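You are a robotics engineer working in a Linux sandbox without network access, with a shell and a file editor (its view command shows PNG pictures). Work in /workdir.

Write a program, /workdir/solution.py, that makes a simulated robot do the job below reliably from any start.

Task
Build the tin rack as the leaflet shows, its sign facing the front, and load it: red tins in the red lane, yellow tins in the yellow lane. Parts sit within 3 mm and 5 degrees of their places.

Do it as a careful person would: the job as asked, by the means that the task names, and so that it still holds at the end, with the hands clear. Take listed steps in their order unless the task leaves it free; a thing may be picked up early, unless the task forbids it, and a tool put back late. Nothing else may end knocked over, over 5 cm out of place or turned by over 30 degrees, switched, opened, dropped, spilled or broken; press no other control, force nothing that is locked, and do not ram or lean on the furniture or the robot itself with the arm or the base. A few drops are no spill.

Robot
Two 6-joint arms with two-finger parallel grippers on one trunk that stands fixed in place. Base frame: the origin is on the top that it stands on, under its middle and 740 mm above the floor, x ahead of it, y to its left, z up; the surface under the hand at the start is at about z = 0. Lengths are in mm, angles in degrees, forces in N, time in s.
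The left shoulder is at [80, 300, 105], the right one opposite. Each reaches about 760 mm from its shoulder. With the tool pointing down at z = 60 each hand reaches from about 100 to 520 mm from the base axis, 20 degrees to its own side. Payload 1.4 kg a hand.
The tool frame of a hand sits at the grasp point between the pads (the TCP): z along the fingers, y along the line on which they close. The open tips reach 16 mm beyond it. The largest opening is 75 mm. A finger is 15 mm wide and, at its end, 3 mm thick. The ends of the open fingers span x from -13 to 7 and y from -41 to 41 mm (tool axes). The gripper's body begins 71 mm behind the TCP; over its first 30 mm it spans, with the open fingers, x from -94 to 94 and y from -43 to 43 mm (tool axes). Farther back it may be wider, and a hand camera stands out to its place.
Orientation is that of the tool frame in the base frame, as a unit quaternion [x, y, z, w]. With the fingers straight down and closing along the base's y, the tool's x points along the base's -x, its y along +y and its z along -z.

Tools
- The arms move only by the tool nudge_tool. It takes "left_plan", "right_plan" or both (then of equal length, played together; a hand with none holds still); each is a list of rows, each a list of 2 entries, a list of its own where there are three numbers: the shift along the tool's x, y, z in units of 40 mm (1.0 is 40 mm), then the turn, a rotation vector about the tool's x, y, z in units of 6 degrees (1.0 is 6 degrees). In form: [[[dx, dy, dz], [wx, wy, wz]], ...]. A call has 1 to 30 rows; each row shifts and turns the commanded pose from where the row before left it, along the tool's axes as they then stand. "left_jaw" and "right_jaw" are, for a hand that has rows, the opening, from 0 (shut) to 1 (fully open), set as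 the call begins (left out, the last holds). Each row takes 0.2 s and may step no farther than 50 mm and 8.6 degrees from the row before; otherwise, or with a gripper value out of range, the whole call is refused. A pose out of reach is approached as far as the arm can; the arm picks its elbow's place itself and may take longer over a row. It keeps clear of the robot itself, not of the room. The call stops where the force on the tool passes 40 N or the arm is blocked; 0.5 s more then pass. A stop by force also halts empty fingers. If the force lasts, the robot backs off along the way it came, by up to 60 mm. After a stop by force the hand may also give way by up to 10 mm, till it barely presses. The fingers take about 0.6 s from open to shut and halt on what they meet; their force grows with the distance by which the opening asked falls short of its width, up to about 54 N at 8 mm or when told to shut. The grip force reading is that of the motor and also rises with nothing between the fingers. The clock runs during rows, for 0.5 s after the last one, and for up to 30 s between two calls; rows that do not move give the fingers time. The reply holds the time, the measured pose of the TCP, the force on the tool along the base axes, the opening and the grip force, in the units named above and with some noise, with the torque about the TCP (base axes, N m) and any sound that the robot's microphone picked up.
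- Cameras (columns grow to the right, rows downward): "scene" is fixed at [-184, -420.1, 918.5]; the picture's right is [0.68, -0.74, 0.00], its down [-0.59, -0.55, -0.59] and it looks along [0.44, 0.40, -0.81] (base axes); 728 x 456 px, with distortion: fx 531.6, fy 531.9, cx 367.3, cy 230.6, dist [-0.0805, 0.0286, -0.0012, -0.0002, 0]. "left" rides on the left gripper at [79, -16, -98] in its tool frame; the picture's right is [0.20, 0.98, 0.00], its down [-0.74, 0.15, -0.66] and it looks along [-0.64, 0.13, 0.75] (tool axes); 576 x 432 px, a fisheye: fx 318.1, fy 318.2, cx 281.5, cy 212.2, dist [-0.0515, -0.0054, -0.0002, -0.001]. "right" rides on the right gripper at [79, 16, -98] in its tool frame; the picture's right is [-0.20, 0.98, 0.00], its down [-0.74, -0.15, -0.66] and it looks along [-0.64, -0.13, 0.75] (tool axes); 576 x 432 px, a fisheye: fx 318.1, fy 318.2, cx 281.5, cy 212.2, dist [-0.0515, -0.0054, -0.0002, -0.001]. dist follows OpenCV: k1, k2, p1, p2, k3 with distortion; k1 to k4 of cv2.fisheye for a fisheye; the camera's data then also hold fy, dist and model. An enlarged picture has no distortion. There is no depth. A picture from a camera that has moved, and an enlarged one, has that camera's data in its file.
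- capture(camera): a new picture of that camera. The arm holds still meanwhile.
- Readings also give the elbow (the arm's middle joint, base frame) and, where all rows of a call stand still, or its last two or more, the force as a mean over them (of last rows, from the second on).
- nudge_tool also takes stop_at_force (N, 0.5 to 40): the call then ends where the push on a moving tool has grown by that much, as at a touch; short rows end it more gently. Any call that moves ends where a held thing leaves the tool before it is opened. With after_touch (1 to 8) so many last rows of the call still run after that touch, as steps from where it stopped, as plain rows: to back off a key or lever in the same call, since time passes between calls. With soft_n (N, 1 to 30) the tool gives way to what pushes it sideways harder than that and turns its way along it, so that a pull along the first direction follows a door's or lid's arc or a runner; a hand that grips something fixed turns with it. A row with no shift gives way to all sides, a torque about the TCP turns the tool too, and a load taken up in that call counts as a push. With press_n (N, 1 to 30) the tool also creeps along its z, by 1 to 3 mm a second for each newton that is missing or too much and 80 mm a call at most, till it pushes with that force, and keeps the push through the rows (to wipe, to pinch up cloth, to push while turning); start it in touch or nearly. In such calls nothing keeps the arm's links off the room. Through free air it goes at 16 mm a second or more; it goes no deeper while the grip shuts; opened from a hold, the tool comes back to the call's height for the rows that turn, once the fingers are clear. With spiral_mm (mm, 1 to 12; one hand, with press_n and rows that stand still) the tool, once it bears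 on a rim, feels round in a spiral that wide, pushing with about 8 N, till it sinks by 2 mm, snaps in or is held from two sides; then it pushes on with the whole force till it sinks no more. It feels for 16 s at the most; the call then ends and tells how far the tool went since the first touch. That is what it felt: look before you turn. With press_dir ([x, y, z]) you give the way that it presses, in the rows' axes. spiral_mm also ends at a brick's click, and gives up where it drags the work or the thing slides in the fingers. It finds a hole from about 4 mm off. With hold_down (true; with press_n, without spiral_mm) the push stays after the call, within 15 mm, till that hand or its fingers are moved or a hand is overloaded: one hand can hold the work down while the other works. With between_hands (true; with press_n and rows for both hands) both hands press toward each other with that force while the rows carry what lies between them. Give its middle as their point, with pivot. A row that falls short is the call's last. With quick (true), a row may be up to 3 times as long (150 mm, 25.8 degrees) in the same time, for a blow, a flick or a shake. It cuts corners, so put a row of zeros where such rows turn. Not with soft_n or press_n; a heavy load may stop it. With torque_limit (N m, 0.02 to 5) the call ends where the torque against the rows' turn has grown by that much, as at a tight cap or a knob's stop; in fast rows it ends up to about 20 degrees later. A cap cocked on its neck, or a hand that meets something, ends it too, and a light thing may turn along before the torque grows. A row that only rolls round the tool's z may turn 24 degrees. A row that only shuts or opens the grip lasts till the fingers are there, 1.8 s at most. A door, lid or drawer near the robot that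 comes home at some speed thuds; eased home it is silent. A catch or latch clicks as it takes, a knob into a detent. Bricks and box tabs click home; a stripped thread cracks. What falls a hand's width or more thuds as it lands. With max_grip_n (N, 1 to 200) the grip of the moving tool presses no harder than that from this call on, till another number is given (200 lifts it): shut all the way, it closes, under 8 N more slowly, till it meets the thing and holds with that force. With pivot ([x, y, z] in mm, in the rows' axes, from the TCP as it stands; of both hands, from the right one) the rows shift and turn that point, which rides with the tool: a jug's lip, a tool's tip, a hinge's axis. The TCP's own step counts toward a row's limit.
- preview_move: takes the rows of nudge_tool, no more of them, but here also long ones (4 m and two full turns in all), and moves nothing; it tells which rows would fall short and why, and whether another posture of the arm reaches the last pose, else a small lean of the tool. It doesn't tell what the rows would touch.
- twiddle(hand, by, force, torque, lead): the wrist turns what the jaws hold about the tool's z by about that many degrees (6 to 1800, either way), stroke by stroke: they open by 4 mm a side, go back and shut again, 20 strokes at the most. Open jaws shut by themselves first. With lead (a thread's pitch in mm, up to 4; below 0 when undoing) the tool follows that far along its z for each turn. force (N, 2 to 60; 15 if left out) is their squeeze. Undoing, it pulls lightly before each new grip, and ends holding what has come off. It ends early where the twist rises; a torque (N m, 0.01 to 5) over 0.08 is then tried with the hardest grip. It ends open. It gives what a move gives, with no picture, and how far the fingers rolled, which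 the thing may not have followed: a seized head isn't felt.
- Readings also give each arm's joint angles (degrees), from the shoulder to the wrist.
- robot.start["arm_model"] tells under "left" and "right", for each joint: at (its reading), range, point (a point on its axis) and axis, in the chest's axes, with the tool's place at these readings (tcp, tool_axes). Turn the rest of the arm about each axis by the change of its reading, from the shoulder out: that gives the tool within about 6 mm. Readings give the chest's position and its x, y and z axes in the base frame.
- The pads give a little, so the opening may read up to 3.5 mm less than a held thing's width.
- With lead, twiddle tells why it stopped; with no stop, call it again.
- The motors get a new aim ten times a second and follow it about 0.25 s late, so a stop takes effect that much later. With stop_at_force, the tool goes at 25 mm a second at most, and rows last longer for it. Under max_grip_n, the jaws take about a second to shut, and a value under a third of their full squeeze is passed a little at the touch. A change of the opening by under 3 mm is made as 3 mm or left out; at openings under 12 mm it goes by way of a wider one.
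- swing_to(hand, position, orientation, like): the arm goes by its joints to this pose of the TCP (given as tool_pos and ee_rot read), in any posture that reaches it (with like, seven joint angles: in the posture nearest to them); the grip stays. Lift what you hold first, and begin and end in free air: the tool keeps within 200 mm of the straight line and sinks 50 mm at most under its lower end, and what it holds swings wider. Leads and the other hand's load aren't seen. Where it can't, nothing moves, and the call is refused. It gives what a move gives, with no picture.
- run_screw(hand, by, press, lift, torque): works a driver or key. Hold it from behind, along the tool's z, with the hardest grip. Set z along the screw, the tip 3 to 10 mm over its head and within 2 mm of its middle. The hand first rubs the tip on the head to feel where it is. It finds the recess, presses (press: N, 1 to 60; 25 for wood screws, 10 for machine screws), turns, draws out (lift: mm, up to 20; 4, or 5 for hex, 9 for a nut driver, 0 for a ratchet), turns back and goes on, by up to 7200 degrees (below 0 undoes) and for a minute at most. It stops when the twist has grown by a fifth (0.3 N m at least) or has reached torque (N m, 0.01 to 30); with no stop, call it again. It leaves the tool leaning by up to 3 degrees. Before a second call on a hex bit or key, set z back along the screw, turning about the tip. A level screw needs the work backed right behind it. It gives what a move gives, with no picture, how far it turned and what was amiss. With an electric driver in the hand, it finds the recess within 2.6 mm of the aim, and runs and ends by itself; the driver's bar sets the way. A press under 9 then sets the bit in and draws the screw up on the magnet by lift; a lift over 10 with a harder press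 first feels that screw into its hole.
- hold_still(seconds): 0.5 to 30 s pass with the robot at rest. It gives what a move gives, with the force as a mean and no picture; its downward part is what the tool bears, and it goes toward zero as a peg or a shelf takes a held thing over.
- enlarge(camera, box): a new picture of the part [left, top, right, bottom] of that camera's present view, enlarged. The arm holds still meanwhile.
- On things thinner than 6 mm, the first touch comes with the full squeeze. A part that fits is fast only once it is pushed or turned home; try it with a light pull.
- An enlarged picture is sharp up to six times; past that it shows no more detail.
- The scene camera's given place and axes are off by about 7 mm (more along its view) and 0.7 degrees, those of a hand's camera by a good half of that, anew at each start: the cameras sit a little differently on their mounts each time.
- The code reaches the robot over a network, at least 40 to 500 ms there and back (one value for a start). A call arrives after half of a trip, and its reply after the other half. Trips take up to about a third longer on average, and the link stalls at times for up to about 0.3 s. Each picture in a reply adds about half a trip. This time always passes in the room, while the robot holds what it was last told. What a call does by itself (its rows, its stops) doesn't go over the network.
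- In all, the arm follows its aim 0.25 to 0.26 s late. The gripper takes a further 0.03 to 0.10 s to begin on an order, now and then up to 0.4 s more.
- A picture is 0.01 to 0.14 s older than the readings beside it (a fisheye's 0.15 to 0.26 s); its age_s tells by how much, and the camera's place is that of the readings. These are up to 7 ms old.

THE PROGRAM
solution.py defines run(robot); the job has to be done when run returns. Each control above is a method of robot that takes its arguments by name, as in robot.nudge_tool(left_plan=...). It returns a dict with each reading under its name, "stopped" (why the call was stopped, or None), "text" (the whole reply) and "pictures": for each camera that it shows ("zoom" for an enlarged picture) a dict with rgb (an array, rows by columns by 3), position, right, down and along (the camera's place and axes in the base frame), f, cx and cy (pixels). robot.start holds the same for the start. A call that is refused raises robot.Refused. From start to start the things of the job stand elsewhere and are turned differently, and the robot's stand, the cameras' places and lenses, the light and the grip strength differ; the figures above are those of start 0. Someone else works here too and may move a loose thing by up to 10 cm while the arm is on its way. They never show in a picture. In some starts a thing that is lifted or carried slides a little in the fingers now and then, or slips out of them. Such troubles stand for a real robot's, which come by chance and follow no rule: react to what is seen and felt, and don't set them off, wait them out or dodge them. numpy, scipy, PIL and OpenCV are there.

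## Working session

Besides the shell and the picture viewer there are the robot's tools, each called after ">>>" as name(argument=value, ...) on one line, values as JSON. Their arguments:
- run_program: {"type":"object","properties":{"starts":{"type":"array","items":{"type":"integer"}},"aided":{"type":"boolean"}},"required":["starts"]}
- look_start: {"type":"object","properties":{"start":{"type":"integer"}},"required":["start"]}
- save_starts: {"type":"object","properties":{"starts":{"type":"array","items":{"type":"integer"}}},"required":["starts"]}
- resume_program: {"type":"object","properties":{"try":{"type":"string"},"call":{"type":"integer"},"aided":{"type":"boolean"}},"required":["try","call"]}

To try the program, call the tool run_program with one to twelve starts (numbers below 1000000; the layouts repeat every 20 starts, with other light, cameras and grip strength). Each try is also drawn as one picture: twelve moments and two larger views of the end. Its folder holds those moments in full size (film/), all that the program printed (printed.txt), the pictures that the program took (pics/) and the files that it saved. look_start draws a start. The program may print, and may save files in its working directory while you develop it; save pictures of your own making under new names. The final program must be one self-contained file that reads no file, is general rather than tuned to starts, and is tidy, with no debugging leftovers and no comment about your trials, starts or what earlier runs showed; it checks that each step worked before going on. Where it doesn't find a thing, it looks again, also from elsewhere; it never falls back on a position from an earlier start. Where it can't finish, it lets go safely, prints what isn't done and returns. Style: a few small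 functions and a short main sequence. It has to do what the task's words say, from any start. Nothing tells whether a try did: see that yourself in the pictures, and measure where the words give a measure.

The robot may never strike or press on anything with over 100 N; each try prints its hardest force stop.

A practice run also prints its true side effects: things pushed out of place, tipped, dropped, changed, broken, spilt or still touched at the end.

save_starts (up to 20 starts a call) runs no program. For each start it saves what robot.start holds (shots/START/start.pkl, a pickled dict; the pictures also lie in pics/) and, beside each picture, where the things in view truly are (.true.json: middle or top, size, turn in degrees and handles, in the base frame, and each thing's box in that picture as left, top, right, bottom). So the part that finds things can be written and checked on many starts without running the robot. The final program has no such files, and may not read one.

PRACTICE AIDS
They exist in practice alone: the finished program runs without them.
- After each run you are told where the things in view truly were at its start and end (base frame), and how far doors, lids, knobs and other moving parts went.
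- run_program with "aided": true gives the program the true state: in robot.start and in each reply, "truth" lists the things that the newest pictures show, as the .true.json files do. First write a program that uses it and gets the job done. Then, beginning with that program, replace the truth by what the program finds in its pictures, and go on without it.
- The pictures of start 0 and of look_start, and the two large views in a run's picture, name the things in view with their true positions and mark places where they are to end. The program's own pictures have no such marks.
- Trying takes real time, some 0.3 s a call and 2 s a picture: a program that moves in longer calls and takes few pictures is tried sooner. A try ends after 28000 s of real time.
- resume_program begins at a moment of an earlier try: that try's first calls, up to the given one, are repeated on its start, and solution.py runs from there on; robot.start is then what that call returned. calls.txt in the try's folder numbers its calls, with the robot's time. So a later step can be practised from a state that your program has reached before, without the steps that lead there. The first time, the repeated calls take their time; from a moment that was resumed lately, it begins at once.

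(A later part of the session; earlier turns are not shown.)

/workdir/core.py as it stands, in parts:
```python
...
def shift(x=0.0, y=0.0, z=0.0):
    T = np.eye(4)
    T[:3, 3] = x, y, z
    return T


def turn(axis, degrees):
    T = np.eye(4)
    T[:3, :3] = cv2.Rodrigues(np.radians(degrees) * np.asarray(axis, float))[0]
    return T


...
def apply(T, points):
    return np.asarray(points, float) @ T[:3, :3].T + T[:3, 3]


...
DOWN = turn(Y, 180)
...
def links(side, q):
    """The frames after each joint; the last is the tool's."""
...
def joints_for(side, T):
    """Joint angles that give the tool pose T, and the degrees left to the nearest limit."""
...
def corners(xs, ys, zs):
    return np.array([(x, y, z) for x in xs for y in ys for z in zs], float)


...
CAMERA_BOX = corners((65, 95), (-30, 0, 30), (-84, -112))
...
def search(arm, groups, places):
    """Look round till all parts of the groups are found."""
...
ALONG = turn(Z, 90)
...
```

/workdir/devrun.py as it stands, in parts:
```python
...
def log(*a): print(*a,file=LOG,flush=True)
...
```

```bash
cd /workdir; sed -n '/checkpoint 0 /,$p' runs/026_start21/log.txt | sed 's/ s \[.*//; s/  */ /g' | cut -c1-420 | head -32; echo ------; sed -n '/checkpoint 0 /,$p' runs/026_start23/log.txt | sed 's/ s \[.*//; s/  */ /g' | cut -c1-420 | head -75
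```

```text
== checkpoint 0 call 40 real 75 {'nudg': 33, 'prev': 8, 'capt': 24}
home? True [ -81.37 -441.45 -5.6 0.59 0.08 -8.93] 461.3 -4.9
grip ramp 0.75 [12. 0. 25.62] [ 0.57 0. -0.82] [0. 1. 0.] [-40. 5.5 16. 0. 0. 90. ] right
watch 10.53 [ 7.56 -30.56 117.01 68.1 -34.58 -105.56]
#42 65s l 27 {'left_jaw': 1.0} p [302.2 271.9 200.6] f [1. 1. 2.] q [ -7 -31 117 68 56 -105] g 75.0 
#44 69s r 14 {'right_jaw': 0.7} p [ 322.9 -288.1 90.2] f [2. 1. 0.] q [ 3 -25 136 33 91 2] g 56.1 
 o013 r ramp 1.00/1.00/109 d [-3.63 -0.15 -2.03 -0.32 0.7 -0.26]
#46 71s r 5 p [ 342.6 -286.4 56.3] f [-0. -1. -0.] q [ 4 -17 139 23 92 2] g 56.1 
 o014 r ramp 1.00/1.00/117 d [-1.52 1.83 -1.16 0. -0.2 0.27]
#48 72s r 3 p [ 354.5 -284.5 37. ] f [-0. 0. 1.] q [ 4 -12 141 17 92 2] g 56.1 
#49 74s r 3 {'right_jaw': 0.0} p [ 354.6 -284.1 37.1] f [-0. -1. 0.] q [ 4 -12 140 17 92 2] g 33.4 
#50 76s r 6 p [ 351.7 -284.8 82.5] f [ 0. 0. -2.] q [ 4 -16 132 30 92 2] g 33.4 
PREVIEW right hand would fall short: row 19 (row 19: the arm would meet the other arm; short by 7.0 mm and 0.0 degrees; no clear posture reaches the last pose from here; it does with the tool turned by [7.0, 12.0, 6.0] degrees about the base axes)
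PREVIEW right hand would fall short: row 19 (row 19: the arm would meet the other arm; short by 7.0 mm and 0.0 degrees; no clear posture reaches the last pose from here; it does with the tool turned by [7.0, 12.0, 6.0] degrees about the base axes)
PREVIEW right hand would fall short: row 18 (row 18: the arm would meet the other arm; short by 8.0 mm and 0.0 degrees; no clear posture reaches the last pose from here; it does with the tool turned by [7.0, 12.0, 6.0] degrees about the base axes)
PREVIEW right hand would fall short: row 19 (row 19: the arm would meet the other arm; short by 7.0 mm and 0.0 degrees; no clear posture reaches the last pose from here; it does with the tool turned by [7.0, 12.0, 6.0] degrees about the base axes)
PREVIEW right hand would fall short: row 18 (row 18: the arm would meet the other arm; short by 7.0 mm and 0.0 degrees; no clear posture reaches the last pose from here; it does with the tool turned by [7.0, 12.0, 6.0] degrees about the base axes)
PREVIEW right hand would fall short: row 19 (row 19: the arm would meet the other arm; short by 7.0 mm and 0.0 degrees; no clear posture reaches the last pose from here; it does with the tool turned by [7.0, 12.0, 6.0] degrees about the base axes)
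PREVIEW right hand would fall short: row 19 (row 19: the arm would meet the other arm; short by 7.0 mm and 0.0 degrees; no clear posture reaches the last pose from here; it does with the tool turned by [7.0, 12.0, 6.0] degrees about the base axes)
PREVIEW right hand would fall short: row 18 (row 18: the arm would meet the other arm; short by 7.0 mm and 0.0 degrees; no clear posture reaches the last pose from here; it does with the tool turned by [7.0, 12.0, 6.0] degrees about the base axes)
PREVIEW right hand would fall short: row 17 (row 17: the arm would meet the other arm; short by 7.0 mm and 0.0 degrees; no clear posture reaches the last pose from here; it does with the tool turned by [7.0, 12.0, 6.0] degrees about the base axes)
PREVIEW right hand would fall short: row 16 (row 16: the arm would meet the other arm; short by 7.0 mm and 0.0 degrees; no clear posture reaches the last pose from here; it does with the tool turned by [7.0, 12.0, 6.0] degrees about the base axes)
PREVIEW right hand would fall short: row 17 (row 17: the arm would meet the other arm; short by 6.0 mm and 0.0 degrees; no clear posture reaches the last pose from here; it does with the tool turned by [7.0, 12.0, 6.0] degrees about the base axes)
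PREVIEW right hand would fall short: row 17 (row 17: the arm would meet the other arm; short by 6.0 mm and 0.0 degrees; no clear posture reaches the last pose from here; it does with the tool turned by [7.0, 12.0, 6.0] degrees about the base axes)
MISHAP there is no clear way
== checkpoint 0m1 call 62 real 100 {'nudg': 45, 'prev': 15, 'capt': 28}
home? True [ -87.78 -440.69 39.7 0.07 1.02 -9.55] 462.2 41.3
watch 7.54 [ 7.31 -31.23 117.42 68.03 -34.39 -105.49]
PREVIEW right hand would fall short: row 19 (row 19: the arm would meet the other arm; short by 7.0 mm and 0.0 degrees; no clear posture reaches the last pose from here; it does with the tool turned by [7.0, 12.0, 6.0] degrees about the base axes)
PREVIEW right hand would fall short: row 19 (row 19: the arm would meet the other arm; short by 7.0 mm and 0.0 degrees; no clear posture reaches the last pose from here; it does with the tool turned by [7.0, 12.0, 6.0] degrees about the base axes)
PREVIEW right hand would fall short: row 18 (row 18: the arm would meet the other arm; short by 8.0 mm and 0.0 degrees; no clear posture reaches the last pose from here; it does with the tool turned by [7.0, 12.0, 6.0] degrees about the base axes)
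PREVIEW right hand would fall short: row 19 (row 19: the arm would meet the other arm; short by 7.0 mm and 0.0 degrees; no clear posture reaches the last pose from here; it does with the tool turned by [7.0, 12.0, 6.0] degrees about the base axes)
------
== checkpoint 0 call 45 real 93 {'nudg': 41, 'prev': 11, 'capt': 25}
home? True [ -86.07 -533.87 -7.67 3.29 -2.56 74.25] 622.1 -2.0
grip ramp 0.4 [12. 0. 24.5] [-0. 0. -1.] [0. 1. 0.] [60. 0. 21. 0. 0. 65.] right
watch 3.75 [ 9.71 -17.81 111.06 74.44 -32.49 -55.87]
#47 84s l 10 {'left_jaw': 1.0} p [279.5 278.3 169. ] f [1. 0. 1.] q [-10 -18 111 75 58 -56] g 75.0 
#49 91s r 30 {'right_jaw': 0.7} p [ 291. -360.2 95.5] f [ 2. -1. 1.] q [-28 -3 116 70 85 72] g 56.0 
 o014 r ramp 0.97/0.73/155 d [ 1.67 4.97 -3.09 0.89 0.01 0.28]
#51 93s r 5 p [ 287.9 -356.3 56. ] f [ 0. -1. 1.] q [-28 -1 123 61 85 73] g 56.0 
 o015 r ramp 0.96/0.84/155 d [ 2.02 0.85 -0.69 0.3 -0. 0.35]
#53 95s r 3 p [ 289.1 -352.3 34. ] f [0. 0. 1.] q [-26 1 126 56 85 73] g 56.0 
#54 97s r 3 {'right_jaw': 0.0} p [ 289.5 -351.7 34.1] f [-1. -1. 0.] q [-26 0 126 56 85 73] g 33.4 
#55 99s r 6 p [ 291.8 -351.6 83.8] f [-0. -1. -2.] q [-26 -3 118 68 86 73] g 33.4 
#57 107s r 30 p [396.3 -80.4 139.7] f [-2. -1. -1.] q [ 38 28 66 81 88 -73] g 33.4 
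#58 110s r 11 p [331.7 66.2 73.4] f [-2. -2. -1.] q [ 58 42 58 81 89 -102] g 33.4 
 o016 l base 0.91/0.61/757 d [-1.53 -0.11 -1.16 -0.2 -0.05 -0.06]
 o016 l ramp 0.94/0.81/162 d [ 2.41 -1.48 -3.72 -0.5 -0.08 -0.63]
#60 112s r 5 p [333.9 69.6 49.8] f [2. 2. 2.] q [ 58 42 64 74 88 -103] g 33.4 
#61 114s r 3 {'right_jaw': 0.6} p [332.9 69.9 49. ] f [-2. -3. -1.] q [ 58 42 64 74 88 -103] g 44.4 
#62 116s r 5 p [334.6 72.6 104.8] f [ 1. 1. -1.] q [ 58 42 52 84 88 -103] g 44.4 
home? True [ -5.5 -100. 5. -0. 0. -25. ] 133.8 5.1
grip ramp 0.75 [12. 0. 25.62] [ 0.57 0. -0.82] [0. 1. 0.] [-40. 5.5 16. 0. 0. 90. ] right
watch 7.36 [ 18.09 -26.51 116.6 78.34 -40.89 -110.47]
#64 119s l 8 {'left_jaw': 1.0} p [282.1 290.6 182.3] f [ 1. -0. 0.] q [ -18 -27 117 78 49 -110] g 75.0 
#66 126s r 27 {'right_jaw': 0.7} p [301.5 78.1 97.1] f [2. 3. 0.] q [ 64 38 60 77 123 83] g 56.4 
 o017 r ramp 0.99/0.83/135 d [-3.42 0.65 3.51 0.53 -0.02 0.43]
#68 128s r 4 p [319.7 74.3 70.2] f [2. 3. 1.] q [ 62 38 68 68 123 79] g 56.4 
 o018 r ramp 0.97/0.92/140 d [ 1.46 -0.53 0.03 0.01 -0.04 -0.24]
#70 130s r 3 p [332.9 67.9 48.5] f [1. 2. 1.] q [ 60 38 72 62 123 77] g 56.4 
#71 132s r 3 {'right_jaw': 0.0} p [332.4 68.7 48.6] f [-1. -2. -0.] q [ 60 38 72 62 123 77] g 33.4 
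#72 134s r 6 p [333.2 69.2 95. ] f [-1. -2. -2.] q [ 60 38 62 72 123 77] g 33.4 
PREVIEW right hand would fall short: row 4 (row 4: the arm would meet the other arm; short by 9.0 mm and 2.0 degrees; no clear posture reaches the last pose from here; it does with the tool turned by [8.0, 11.0, 6.0] degrees about the base axes)
PREVIEW right hand would fall short: row 5 (row 5: the arm would meet the other arm; short by 12.0 mm and 3.0 degrees; no clear posture reaches the last pose from here; it does with the tool turned by [8.0, 11.0, 6.0] degrees about the base axes)
PREVIEW right hand would fall short: row 5 (row 5: the arm would meet the other arm; short by 11.0 mm and 2.0 degrees; no clear posture reaches the last pose from here; it does with the tool turned by [8.0, 11.0, 6.0] degrees about the base axes)
PREVIEW right hand would fall short: row 5 (row 5: the arm would meet the other arm; short by 13.0 mm and 3.0 degrees; no clear posture reaches the last pose from here; it does with the tool turned by [8.0, 11.0, 6.0] degrees about the base axes)
PREVIEW right hand would fall short: row 4 (row 4: the arm would meet the other arm; short by 9.0 mm and 2.0 degrees; no clear posture reaches the last pose from here; it does with the tool turned by [8.0, 11.0, 6.0] degrees about the base axes)
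PREVIEW right hand would fall short: row 5 (row 5: the arm would meet the other arm; short by 12.0 mm and 3.0 degrees; no clear posture reaches the last pose from here; it does with the tool turned by [8.0, 11.0, 6.0] degrees about the base axes)
PREVIEW right hand would fall short: row 5 (row 5: the arm would meet the other arm; short by 11.0 mm and 2.0 degrees; no clear posture reaches the last pose from here; it does with the tool turned by [8.0, 11.0, 6.0] degrees about the base axes)
PREVIEW right hand would fall short: row 5 (row 5: the arm would meet the other arm; short by 13.0 mm and 3.0 degrees; no clear posture reaches the last pose from here; it does with the tool turned by [8.0, 11.0, 6.0] degrees about the base axes)
PREVIEW right hand would fall short: row 4 (row 4: the arm would meet the other arm; short by 9.0 mm and 2.0 degrees; no clear posture reaches the last pose from here; it does with the tool turned by [8.0, 11.0, 6.0] degrees about the base axes)
PREVIEW right hand would fall short: row 5 (row 5: the arm would meet the other arm; short by 12.0 mm and 3.0 degrees; no clear posture reaches the last pose from here; it does with the tool turned by [8.0, 11.0, 6.0] degrees about the base axes)
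PREVIEW right hand would fall short: row 5 (row 5: the arm would meet the other arm; short by 11.0 mm and 2.0 degrees; no clear posture reaches the last pose from here; it does with the tool turned by [8.0, 11.0, 6.0] degrees about the base axes)
PREVIEW right hand would fall short: row 5 (row 5: the arm would meet the other arm; short by 13.0 mm and 3.0 degrees; no clear posture reaches the last pose from here; it does with the tool turned by [8.0, 11.0, 6.0] degrees about the base axes)
MISHAP there is no clear way
== checkpoint 0m1 call 84 real 161 {'nudg': 84, 'prev': 22, 'capt': 34, 'enla': 2}
home? True [ -6.55 -99.32 51.72 0.14 -0.03 -24.62] 132.7 51.8
watch 1.68 [ 17.98 -26.74 116.74 78.1 -40.74 -110.15]
#86 140s r 2 p [335.5 66.8 79.3] f [1. 0. 0.] q [ 60 38 66 69 123 77] g 33.4 
 o019 l base 0.99/0.99/802 d [-1.54 -0.15 -0.19 -0.17 0.18 0.13]
 o019 l ramp 0.97/0.92/145 d [-1.52 -0.01 -0.19 -0.26 -0.3 0.34]
#88 143s r 5 p [334.4 67.9 52.3] f [ 1. 1. -0.] q [ 60 38 72 63 122 78] g 33.4 
#89 144s r 3 {'right_jaw': 0.6} p [333.7 68.6 53.2] f [1. 3. 0.] q [ 60 38 72 63 122 78] g 44.4 
#90 146s r 5 p [303.3 81.8 101. ] f [-0. -2. -1.] q [ 64 37 62 75 123 83] g 44.4 
home? True [ -5.5 -100. 5. -0. 0. -25. ] 133.8 5.1
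grip ramp 0.75 [12. 0. 25.62] [ 0.57 0. -0.82] [0. 1. 0.] [-40. 5.5 16. 0. 0. 90. ] right
watch 5.45 [ 17.98 -26.95 116.94 77.93 -40.71 -110. ]
#92 148s r 2 {'right_jaw': 0.7} p [303.5 79.8 105.1] f [-0. 0. -0.] q [ 64 38 60 77 123 82] g 56.4 
 o020 r ramp 0.98/0.82/124 d [-2.28 0.58 0.36 0. -0.02 0.65]
#94 151s r 5 p [321.1 71.8 68.5] f [ 0. 1. -1.] q [ 62 37 69 67 123 79] g 56.4 
 o021 r ramp 0.96/0.90/134 d [ 1.09 -0.34 0.01 0.03 0.01 -0.26]
#96 153s r 3 p [335. 66.9 52.6] f [-0. -0. 1.] q [ 60 38 71 63 123 77] g 56.4 
#97 154s r 3 {'right_jaw': 0.0} p [334.8 67.4 52.2] f [1. 3. 1.] q [ 60 38 72 63 123 77] g 33.4 
#98 157s r 6 p [335.5 68. 100.4] f [-2. -5. -3.] q [ 60 38 60 74 123 76] g 33.4 
PREVIEW right hand would fall short: row 4 (row 4: the arm would meet the other arm; short by 11.0 mm and 3.0 degrees; no clear posture reaches the last pose from here; it does with the tool turned by [8.0, 11.0, 6.0] degrees about the base axes)
PREVIEW right hand would fall short: row 5 (row 5: the arm would meet the other arm; short by 16.0 mm and 4.0 degrees; no clear posture reaches the last pose from here; it does with the tool turned by [8.0, 11.0, 6.0] degrees about the base axes)
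PREVIEW right hand would fall short: row 5 (row 5: the arm would meet the other arm; short by 14.0 mm and 3.0 degrees; no clear posture reaches the last pose from here; it does with the tool turned by [8.0, 11.0, 6.0] degrees about the base axes)
PREVIEW right hand would fall short: row 5 (row 5: the arm would meet the other arm; short by 16.0 mm and 4.0 degrees; no clear posture reaches the last pose from here; it does with the tool turned by [8.0, 11.0, 6.0] degrees about the base axes)
PREVIEW right hand would fall short: row 4 (row 4: the arm would meet the other arm; short by 11.0 mm and 3.0 degrees; no clear posture reaches the last pose from here; it does with the tool turned by [8.0, 11.0, 6.0] degrees about the base axes)
PREVIEW right hand would fall short: row 5 (row 5: the arm would meet the other arm; short by 16.0 mm and 4.0 degrees; no clear posture reaches the last pose from here; it does with the tool turned by [8.0, 11.0, 6.0] degrees about the base axes)
PREVIEW right hand would fall short: row 5 (row 5: the arm would meet the other arm; short by 14.0 mm and 3.0 degrees; no clear posture reaches the last pose from here; it does with the tool turned by [8.0, 11.0, 6.0] degrees about the base axes)
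PREVIEW right hand would fall short: row 5 (row 5: the arm would meet the other arm; short by 16.0 mm and 4.0 degrees; no clear posture reaches the last pose from here; it does with the tool turned by [8.0, 11.0, 6.0] degrees about the base axes)
PREVIEW right hand would fall short: row 4 (row 4: the arm would meet the other arm; short by 11.0 mm and 3.0 degrees; no clear posture reaches the last pose from here; it does with the tool turned by [8.0, 11.0, 6.0] degrees about the base axes)
PREVIEW right hand would fall short: row 5 (row 5: the arm would meet the other arm; short by 16.0 mm and 4.0 degrees; no clear posture reaches the last pose from here; it does with the tool turned by [8.0, 11.0, 6.0] degrees about the base axes)
PREVIEW right hand would fall short: row 5 (row 5: the arm would meet the other arm; short by 14.0 mm and 3.0 degrees; no clear posture reaches the last pose from here; it does with the tool turned by [8.0, 11.0, 6.0] degrees about the base axes)
PREVIEW right hand would fall short: row 5 (row 5: the arm would meet the other arm; short by 16.0 mm and 4.0 degrees; no clear posture reaches the last pose from here; it does with the tool turned by [8.0, 11.0, 6.0] degrees about the base axes)
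MISHAP there is no clear way
```

```bash
cd /workdir; cat > t15.py <<'E'
import sys; sys.argv=['x']
from core import *
np.set_printoptions(precision=0,suppress=True,linewidth=170)
def skel(side,q):
    fr=links(side,np.array(q,float)); T=fr[-1]
    J=[f[:3,3] for f in fr[1:5]]
    pts={'upper':np.linspace(J[0],J[1],8),'fore':np.linspace(J[1],J[2],8),'wrist':np.linspace(J[2],J[3],4),
     'motor':np.linspace(J[3],apply(T,(-44,0,-100)),4),'hand':apply(T,corners((-86,-40,8),(-50,0,50),(-68,-110))),'cam':apply(T,CAMERA_BOX),'fing':apply(T,corners([0],(-40,0,40),(16,-30)))}
    return pts
def show(ql,qr):
    a,b=skel('left',ql),skel('right',qr)
    d=sorted((round(cdist(a[i],b[j]).min()),i,j) for i in a for j in b); print(d[:6])
for base,ql in (((353,121,-81),[7.56,-30.56,117.01,68.1,-34.58,-105.56]),((318,132,-85),[18.09,-26.51,116.6,78.34,-40.89,-110.47])):
    B=shift(*base[:2])@turn(Z,base[2]); tool=shift(12,0,25.6)@turn(Z,0)@DOWN@turn(Y,-35)
    for side in (0,180):
      for t in (-35,35):
        tool=shift(12,0,25.6)@turn(Z,side)@DOWN@turn(Y,t)
        if tool[0,2]<0: continue
        T=shift(z=30)@B@shift(-40,5.5,16)@ALONG@tool; q,room=joints_for('right',T); print(q,room)
        if room>-5: show(ql,q)
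E
python3 t15.py; grep -n "^#.* [lr] " runs/025_start35/log.txt | sed -n '30,50p' | cut -c1-120
```

```text
[ 62.  56.  36.  65. -27. -47.] 7.933914070030447
[(50, 'fing', 'hand'), (98, 'hand', 'wrist'), (101, 'hand', 'fore'), (103, 'fing', 'motor'), (108, 'fing', 'cam'), (110, 'hand', 'motor')]
[ 69.  44.  70.  47. -30. 126.] -7.699960471573178
[ 66.  59.  31.  71. -30. -55.] 3.2880668422787274
[(63, 'fing', 'hand'), (100, 'fing', 'cam'), (104, 'fing', 'fing'), (105, 'hand', 'hand'), (105, 'hand', 'wrist'), (107, 'hand', 'motor')]
[ 73.  47.  63.  55. -32. 116.] 1.7727371003634005
[(65, 'fing', 'hand'), (80, 'fing', 'cam'), (104, 'fing', 'fing'), (112, 'hand', 'wrist'), (114, 'hand', 'cam'), (115, 'hand', 'fore')]
106:#56 73s r 9  p [196.8  49.8  53.6] f [ -2.  -3. -17.] q [69 33 78 67 90 -1] g 44.6  
108:#57 76s r 11  p [201.2  48.2  52. ] f [  2.   4. -15.] q [65 31 81 67 91 34] g 44.6  
110:#58 79s r 10  p [199.9  44.6  52.6] f [  2.   5. -15.] q [62 27 87 65 91 63] g 44.6  
112:#59 80s r 6  p [302.9  32.6  54.9] f [ -1.  -1. -15.] q [49 38 70 71 90 50] g 44.6  
114:#60 82s r 6  p [298.1  31.5  37. ] f [ 2.  2. -6.] q [49 38 74 67 90 50] g 44.6  
116:#61 84s r 3 {'right_jaw': 0.7} p [295.5  33.9  65.2] f [-0. -0. -1.] q [49 35 73 70 88 50] g 54.6  
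117:#62 86s r 7  p [287.9  30.6 152.7] f [-3. -2. -1.] q [49 32 57 85 86 50] g 54.6  
118:#64 89s r 12  p [ 341.9 -290.9  180.1] f [2. 0. 1.] q [ 1 10 81 86 89  2] g 54.6  
119:#66 91s l 8 {'left_jaw': 1.0} p [271.5  98.2 223.2] f [2. 0. 2.] q [23 -2 91 80 66 60] g 75.0  
124:#69 95s l 12 {'left_jaw': 1.0} p [142.6 124.4 228.9] f [1. 0. 1.] q [ 62 -40 113  68  95  36] g 75.0  
125:#71 97s r 4 {'right_jaw': 0.7} p [ 357.3 -338.4   98.1] f [0. 1. 2.] q [-7 15 94 70 89 -6] g 54.6  
127:#73 99s r 5  p [ 355.9 -339.7   56.8] f [ 0. -0.  1.] q [ -7  16 101  62  90  -6] g 54.6  
129:#75 100s r 3  p [ 356.9 -338.5   34.5] f [-1. -0.  2.] q [ -7  18 105  57  90  -5] g 54.6  
130:#76 101s r 3 {'right_jaw': 0.0} p [ 356.8 -338.5   34.9] f [ 1. -0. -0.] q [ -7  18 105  57  90  -5] g 33.4  
131:#77 103s r 6  p [ 357.5 -339.8   82.8] f [-1.  0. -3.] q [-7 15 97 67 90 -5] g 33.4  
132:#79 107s r 16  p [314.7  71.4  75.6] f [-3. -4. -1.] q [51 49 46 83 89 52] g 33.4  
135:#81 109s r 5  p [318.6  68.8  52.7] f [ 4.  5. -0.] q [50 49 52 78 90 51] g 33.4  
137:#82 111s r 5  p [317.7  69.9  54.9] f [3. 4. 0.] q [50 48 52 78 89 51] g 33.4  
139:#83 112s r 5  p [317.1  69.1  54.9] f [ 2.  4. -1.] q [50 48 53 77 89 51] g 33.4  
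141:#84 114s r 5  p [317.2  70.4  57.2] f [ 3.  4. -0.] q [50 48 53 77 89 52] g 33.4  
148:#87 116s r 5  p [318.1  69.   59.5] f [ 2.  2. -1.] q [50 48 52 78 89 51] g 33.4  
```

```bash
cd /workdir; sed -n '/checkpoint 6 /,/checkpoint 6m2/p' runs/026_start22/log.txt | sed 's/ s \[.*//; s/  */ /g' | cut -c1-250 | head -60; grep -c PREVIEW runs/026_start22/log.txt; grep "entry\|seen\|checkpoint" runs/026_start22/log.txt | sed 's/  */ /g'| cut -c1-100
```

```text
== checkpoint 6 call 228 real 452 {'nudg': 285, 'prev': 20, 'capt': 65, 'enla': 51}
home? True [-249.36 71.45 -35.16 0.11 0.06 102.84] 406.3 -35.3
grip cross bar 0.87 [16. 0. 31.] [ 0. 0. -1.] [0. 1. 0.] [ 0. -82.5 44.2 0. 0. 0. ] left
watch 4.28 [ 24.02 -25.26 105.67 67.77 26.59 44.42]
#230 317s r 4 {'right_jaw': 1.0} p [ 261.6 -162. 224.6] f [-1. 0. -2.] q [ 24 -24 105 68 64 -45] g 75.1 
#232 321s l 17 {'left_jaw': 0.4} p [366.3 340.2 102.3] f [1. 0. 1.] q [-7 18 89 73 90 -7] g 28.2 
 o062 l cross bar 0.92/0.67/115 d [-0.46 0.32 -0.69 -0.03 0.13 -0.06]
#234 323s l 5 p [366.4 342. 63.6] f [-1. -0. 1.] q [-7 19 96 65 90 -8] g 28.2 
 o063 l cross bar 0.94/0.26/124 d [ 0.33 0.11 -0.57 -0.04 0.05 -0.07]
 o063 l cross bar 1.00/1.00/75 d [ 2.28 4.24 0.14 6.78 0.09 -0.08]
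#236 324s l 3 p [366.7 341.6 39.4] f [ 0. -0. 1.] q [ -4 20 101 59 96 -4] g 28.2 
#237 326s l 3 {'left_jaw': 0.0} p [366.7 339.1 39.3] f [-1. -0. 0.] q [ -4 20 101 59 96 -4] g 5.1 
#238 328s l 6 p [370.4 332.3 75.1] f [-0. 0. -7.] q [-3 20 93 68 94 -4] g 5.1 
#240 332s l 19 p [222.4 105.4 136.6] f [ 1. -0. 1.] q [ 58 3 99 79 91 -45] g 5.1 
 o064 r base 0.79/0.23/204 d [ 0.96 -0.52 -1.75 -0.16 -0.17 -0.03]
 o064 r base 0.79/0.23/204 d [ 0.99 -0.5 -1.71 -0.16 -0.15 -0.03]
 o064 r wall 0.03/0.01/70 d [ 0.52 1.23 2.63 0.22 -0.23 0.06]
 o064 r wall 0.01/0.00/140 d [ 0.23 0.01 0.09 0.01 -0.02 -0.02]
 o064 r wall 0.68/0.23/171 d [-0.09 -0.96 -1.3 -0.14 0.24 -0.2 ]
MISHAP the rack is not where it was
== checkpoint 6m1 call 241 real 481 {'nudg': 304, 'prev': 22, 'capt': 69, 'enla': 52}
#243 338s l 16 p [338. 328.3 171.2] f [-2. 0. -1.] q [-4 10 82 85 91 -5] g 5.1 
#245 341s r 11 {'right_jaw': 1.0} p [243.1 -26. 259.8] f [-1. -2. -3.] q [ 70 -2 82 75 103 -68] g 75.1 
 o065 r base 0.57/0.07/184 d [-0.78 1.01 0.83 0.11 0.1 0.01]
 o065 r base 0.57/0.07/185 d [-1.1 0.74 0.11 0. 0.08 0.12]
 o065 r base 0.53/0.38/329 d [ 7.69 -8.62 9.8 0.7 -0.43 0.43]
 o065 r base 0.49/0.32/137 d [ -7.65 -10.68 -4.03 0.36 -0.09 6.42]
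#248 344s r 3 {'right_jaw': 1.0} p [238.4 -61.7 258.5] f [0. 2. 1.] q [ 69 -8 87 78 104 -68] g 75.1 
 o066 r base 0.40/0.18/360 d [ -7.8 -14.96 3.03 -0.21 -0.25 -0.07]
 o066 r base 0.41/0.12/369 d [ 7.79 15.11 2.9 0.23 0.19 -0.1 ]
#251 348s l 8 p [340.2 532. 171.6] f [-1. -1. -2.] q [-35 24 64 85 90 -36] g 5.1 
#253 350s r 8 {'right_jaw': 1.0} p [238.8 174.7 235.6] f [-1. -4. -3.] q [ 80 27 59 63 108 -101] g 75.1 
#256 356s r 20 {'right_jaw': 1.0} p [ 208. -169. 161.] f [1. 2. 1.] q [ 43 -10 105 81 89 -10] g 75.1 
#259 360s r 12 {'right_jaw': 1.0} p [ 264. -207.3 208.6] f [1. 1. 2.] q [ 52 -20 109 81 113 -74] g 75.1 
#262 363s r 7 {'right_jaw': 1.0} p [ 404.8 -286.1 245.5] f [-2. -2. -3.] q [ 22 4 83 78 117 -81] g 75.1 
#265 367s r 12 {'right_jaw': 1.0} p [266.2 -10.6 270.1] f [ 1. -0. 1.] q [ 66 -3 82 75 101 -109] g 75.1 
 o067 r base 0.35/0.12/248 d [ 1.98 -4.47 -1.38 0.02 0.19 2.52]
 o067 r base 0.47/0.21/290 d [-1.36 -4.32 2.42 0.02 0.37 2.55]
#268 370s r 3 {'right_jaw': 1.0} p [258.8 -41.4 271.2] f [-0. 0. 2.] q [ 66 -9 88 76 101 -109] g 75.1 
 o068 r base 0.52/0.19/213 d [ 1.99 2.46 7.6 -0.35 -0.58 1.84]
 o068 r base 0.53/0.39/205 d [16.24 18.09 -6.13 -0.21 -0.51 -0.75]
#271 373s r 7 {'right_jaw': 1.0} p [296.5 134.5 255.2] f [-1. -4. -4.] q [ 66 24 55 69 90 -104] g 75.1 
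 o069 r base 0.34/0.13/311 d [-5.58 5.89 5.17 0.73 -0.39 -0.46]
 o069 r base 0.34/0.13/443 d [ -3.31 -24.16 2.93 -0.54 0.29 -0.47]
#274 378s r 12 {'right_jaw': 1.0} p [ 207.2 -173.4 171.8] f [1. 1. 2.] q [ 60 -28 118 80 98 -92] g 75.1 
 o070 r base 0.59/0.31/98 d [ 4.9 0.25 1.3 -0.04 -0.09 -0.68]
 o070 r base 0.59/0.40/187 d [-3.4 3.1 3.49 0.12 0.23 2.22]
#277 381s r 5 {'right_jaw': 1.0} p [ 280. -228.2 217.4] f [-0. -1. -2.] q [ 37 -27 110 79 102 -105] g 75.1 
 o071 r base 0.39/0.12/287 d [-4.56 -4.64 -7.14 -0.33 0.52 4.97]
 o071 r base 0.58/0.11/155 d [ 9.68 -0.75 -2.24 0.07 -0.2 5.19]
#280 385s r 7 {'right_jaw': 1.0} p [ 399.3 -334.2 270.2] f [-1. 0. -1.] q [ 7 -6 85 76 102 -107] g 75.1 
#283 391s r 24 {'right_jaw': 1.0} p [214.4 11.7 279.2] f [-0. -0. -1.] q [51 -2 79 76 78 88] g 75.1 
 o072 r base 0.43/0.19/334 d [ 0.04 3.77 0.02 0.01 -0.02 2.59]
 o072 r base 0.60/0.22/359 d [-0.02 -3.74 -0.86 -0.04 -0.12 2.59]
#286 394s r 3 {'right_jaw': 1.0} p [232.8 -5.6 281.4] f [-2. -2. -2.] q [45 1 75 82 75 92] g 75.1 
 o073 r base 0.62/0.41/334 d [ 12.14 -10.67 8.96 0.42 -0.78 1.21]
 o073 r base 0.48/0.27/233 d [-12.83 1.74 7.06 -0.4 0.53 1.19]
#289 397s r 7 {'right_jaw': 1.0} p [201.9 184.6 276.2] f [-1. -4. -4.] q [66 30 42 74 81 94] g 75.1 
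 o074 r base 0.40/0.20/260 d [-16.91 -4.27 8.53 -1.09 0.53 12.46]
 o074 r base 0.58/0.26/159 d [14.5 2.04 0.98 0.11 -0.12 9.58]
2
== checkpoint 0 call 40 real 72 {'nudg': 32, 'prev': 6, 'capt': 23}
entry (0, 0) [-0.17 -0.3 4.48 -0.19 -0.12 -0.06] lean 0.0
seen [ 0.5 0.21 0.16 0.22 0.15 -0.08] 0.4
== checkpoint 1 call 70 real 130 {'nudg': 69, 'prev': 11, 'capt': 29, 'enla': 7}
entry (0, 0) [ 0.81 0.58 6.34 0.08 -0.02 -0.15] lean -0.0
seen [ 0.08 -0.9 -1.09 -0.01 0.12 -0.18] -0.9
== checkpoint 2 call 96 real 185 {'nudg': 106, 'prev': 12, 'capt': 36, 'enla': 14}
entry (0, 0) [-0.74 0.23 6.12 -0.29 0.3 0.28] lean 0.0
seen [-0.05 -0.28 3.39 0.55 0.43 -0.25] 4.2
entry (1.5, 1) [ 1.59 1.23 6. -0.1 -0.03 -0.05] lean 0.0
seen [ 0.83 -0.15 -0.47 -0.13 0.08 -0.16] -0.3
== checkpoint 3 call 132 real 259 {'nudg': 155, 'prev': 14, 'capt': 43, 'enla': 25}
entry (0, 0) [-0.44 -0. 6.81 -0.06 0.1 0.17] lean 0.0
seen [-0. 0.22 -0.73 -0.01 -0.1 -0.14] -0.5
== checkpoint 4 call 155 real 304 {'nudg': 182, 'prev': 17, 'capt': 49, 'enla': 33}
entry (0, 0) [ 0.18 0.05 5.3 0. -0.01 -0.07] lean 0.0
seen [-0.23 -0.15 -0.24 0.02 -0.43 -0.2 ] 0.6
== checkpoint 5 call 182 real 354 {'nudg': 215, 'prev': 18, 'capt': 55, 'enla': 40}
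entry (0, 0) [-0.1 -0.53 6.35 -0.22 0.06 -0.03] lean 0.0
entry (1.5, 1) [ 1.55 0.36 4.84 -0.36 0.07 0.11] lean -0.0
entry (-1.5, -1) [-1.73 -0.8 6.71 -0.06 0. -0.13] lean -0.1
seen [-0.54 1.49 -1.03 0.76 -0.24 -0.35] -0.6
== checkpoint 6 call 228 real 452 {'nudg': 285, 'prev': 20, 'capt': 65, 'enla': 51}
== checkpoint 6m1 call 241 real 481 {'nudg': 304, 'prev': 22, 'capt': 69, 'enla': 52}
== checkpoint 6m2 call 299 real 645 {'nudg': 383, 'prev': 52, 'capt': 104, 'enla': 52}
== checkpoint 6m3 call 354 real 816 {'nudg': 468, 'prev': 80, 'capt': 145, 'enla': 52}
== checkpoint 6m4 call 409 real 985 {'nudg': 540, 'prev': 116, 'capt': 179, 'enla': 52}
```

View /workdir/runs/026_start22/film.png

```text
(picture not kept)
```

```bash
cd /workdir; for r in 025_start35 026_start22 026_start23; do python3 - $r <<'E'
import sys,re
L=open(f'/workdir/runs/{sys.argv[1]}/log.txt').read().split('\n'); name=''; out=[]
for i,l in enumerate(L):
    if l.startswith('grip '): name=l.split()[1]
    if "_jaw': 0.0" in l:
        z=lambda s: np.array(re.search(r'p \[(.*?)\]',s).group(1).split(),float) if (np:=__import__('numpy')) else 0
        import numpy as np
        a,b=z(l),z(L[i+1]); out.append(f"{name}:{(b-a).round().astype(int).tolist()} f{re.search(r'f \[(.*?)\]',L[i+1]).group(1).split()[-1]}")
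print(*out)
E
done; sed -n '/checkpoint 5 /,/checkpoint 6 /p' runs/026_start22/log.txt | grep -v "^#\|^hover" | sed 's/ s \[.*//; s/  */ /g' | cut -c1-330 | grep -v " wall \| base "; grep PREVIEW runs/026_start22/log.txt | cut -c1-250
```

```text
:[-1, 2, 10] f-16. ramp:[1, -1, 48] f-3. ramp:[1, -1, 47] f-2. wall:[-1, 0, 47] f-2. wall:[0, -1, 47] f-2. wall:[0, 0, 48] f-1. cross:[0, 0, 48] f-1. cross:[1, 1, 48] f-2. sign:[-1, 1, 48] f-2. red:[0, 0, 44] f-2. red:[0, -2, 47] f-2. red:[-1, 0, 48] f-3. yellow:[0, -1, 45] f-3. yellow:[0, 0, 48] f-2. yellow:[1, 0, 50] f-3.
ramp:[-3, 0, 47] f-2. ramp:[1, 0, 46] f-2. wall:[0, -1, 47] f-2. wall:[1, 0, 45] f-1. wall:[2, -2, 47] f-2. cross:[0, 0, 48] f-2. cross:[4, -7, 36] f-7.
ramp:[2, 0, 50] f-2. ramp:[1, 0, 46] f-2. ramp:[1, 1, 48] f-3.
== checkpoint 5 call 182 real 354 {'nudg': 215, 'prev': 18, 'capt': 55, 'enla': 40}
home? True [-293.74 -122.53 -58.85 0.1 0.06 102.84] 417.5 -58.8
grip cross bar 0.87 [16. 0. 32.46] [ 0.42 0. -0.91] [0. 1. 0.] [ 0. 101.5 68. 0. 0. 0. ] left
watch 3.28 [ 39.24 -19.02 108.18 57.06 17.9 14.8 ]
 o051 l cross bar 0.91/0.50/118 d [ 1.18 0.76 0.09 0.06 -0.09 -0.29]
 o052 l cross bar 0.94/0.33/124 d [-1.05 -1.12 -2.22 -0.2 0.39 -0.11]
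 o053 r cross bar 1.00/1.00/127 d [-0.97 1.66 1.17 0.35 0.02 0.09]
 o054 r cross bar 0.97/0.90/143 d [-0.52 -0.11 -0.88 -0.11 0.04 -0.06]
 o055 l cross bar 0.91/0.76/89 d [-0.75 0.11 -0.74 -1.04 0.12 -0.02]
change 2.52
entry (0, 0) [-0.1 -0.53 6.35 -0.22 0.06 -0.03] lean 0.0
felt [-0.66 1.04 14.02 1.77 0.1 0.08] 14.3
 o056 r cross bar 0.96/0.87/136 d [-0.55 0.57 0.13 0.14 -0.01 -0.01]
 o057 l cross bar 0.90/0.75/89 d [-0.15 0.01 -0.17 -0.16 0.07 -0.04]
change 1.16
entry (1.5, 1) [ 1.55 0.36 4.84 -0.36 0.07 0.11] lean -0.0
felt [ 0.78 1.45 14.18 1.45 -0.02 0. ] 14.3
 o058 r cross bar 0.99/0.98/145 d [ 0.01 0.6 -0.06 0.1 0.07 0.11]
 o059 l cross bar 0.92/0.76/89 d [-0.08 0. -0.06 -0.08 0.05 -0.03]
change 1.04
entry (-1.5, -1) [-1.73 -0.8 6.71 -0.06 0. -0.13] lean -0.1
felt [-0.1 1.17 -1.3 0.66 -0.04 -0.41] -1.2
 o060 r cross bar 1.00/1.00/103 d [-0.15 0.58 0.18 0.09 -0.19 0.02]
seen [-0.54 1.49 -1.03 0.76 -0.24 -0.35] -0.6
 o061 r cross bar 0.99/0.98/140 d [-0.63 -0.34 -0.5 -0.74 0.15 -0.12]
home? True [-0.97 1.17 -1.53 0.09 -0.14 -0.36] 2.0 -1.3
== checkpoint 6 call 228 real 452 {'nudg': 285, 'prev': 20, 'capt': 65, 'enla': 51}
PREVIEW right hand would fall short: row 18 (row 18: the arm would meet the other arm; short by 9.0 mm and 0.0 degrees; no clear posture reaches the last pose from here; it does with the tool turned by [11.0, 8.0, 5.0] degrees about the base axes)
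PREVIEW right hand would fall short: row 18 (row 18: the arm would meet the other arm; short by 7.0 mm and 0.0 degrees; no clear posture reaches the last pose from here; it does with the tool turned by [11.0, 8.0, 5.0] degrees about the base axes)
```

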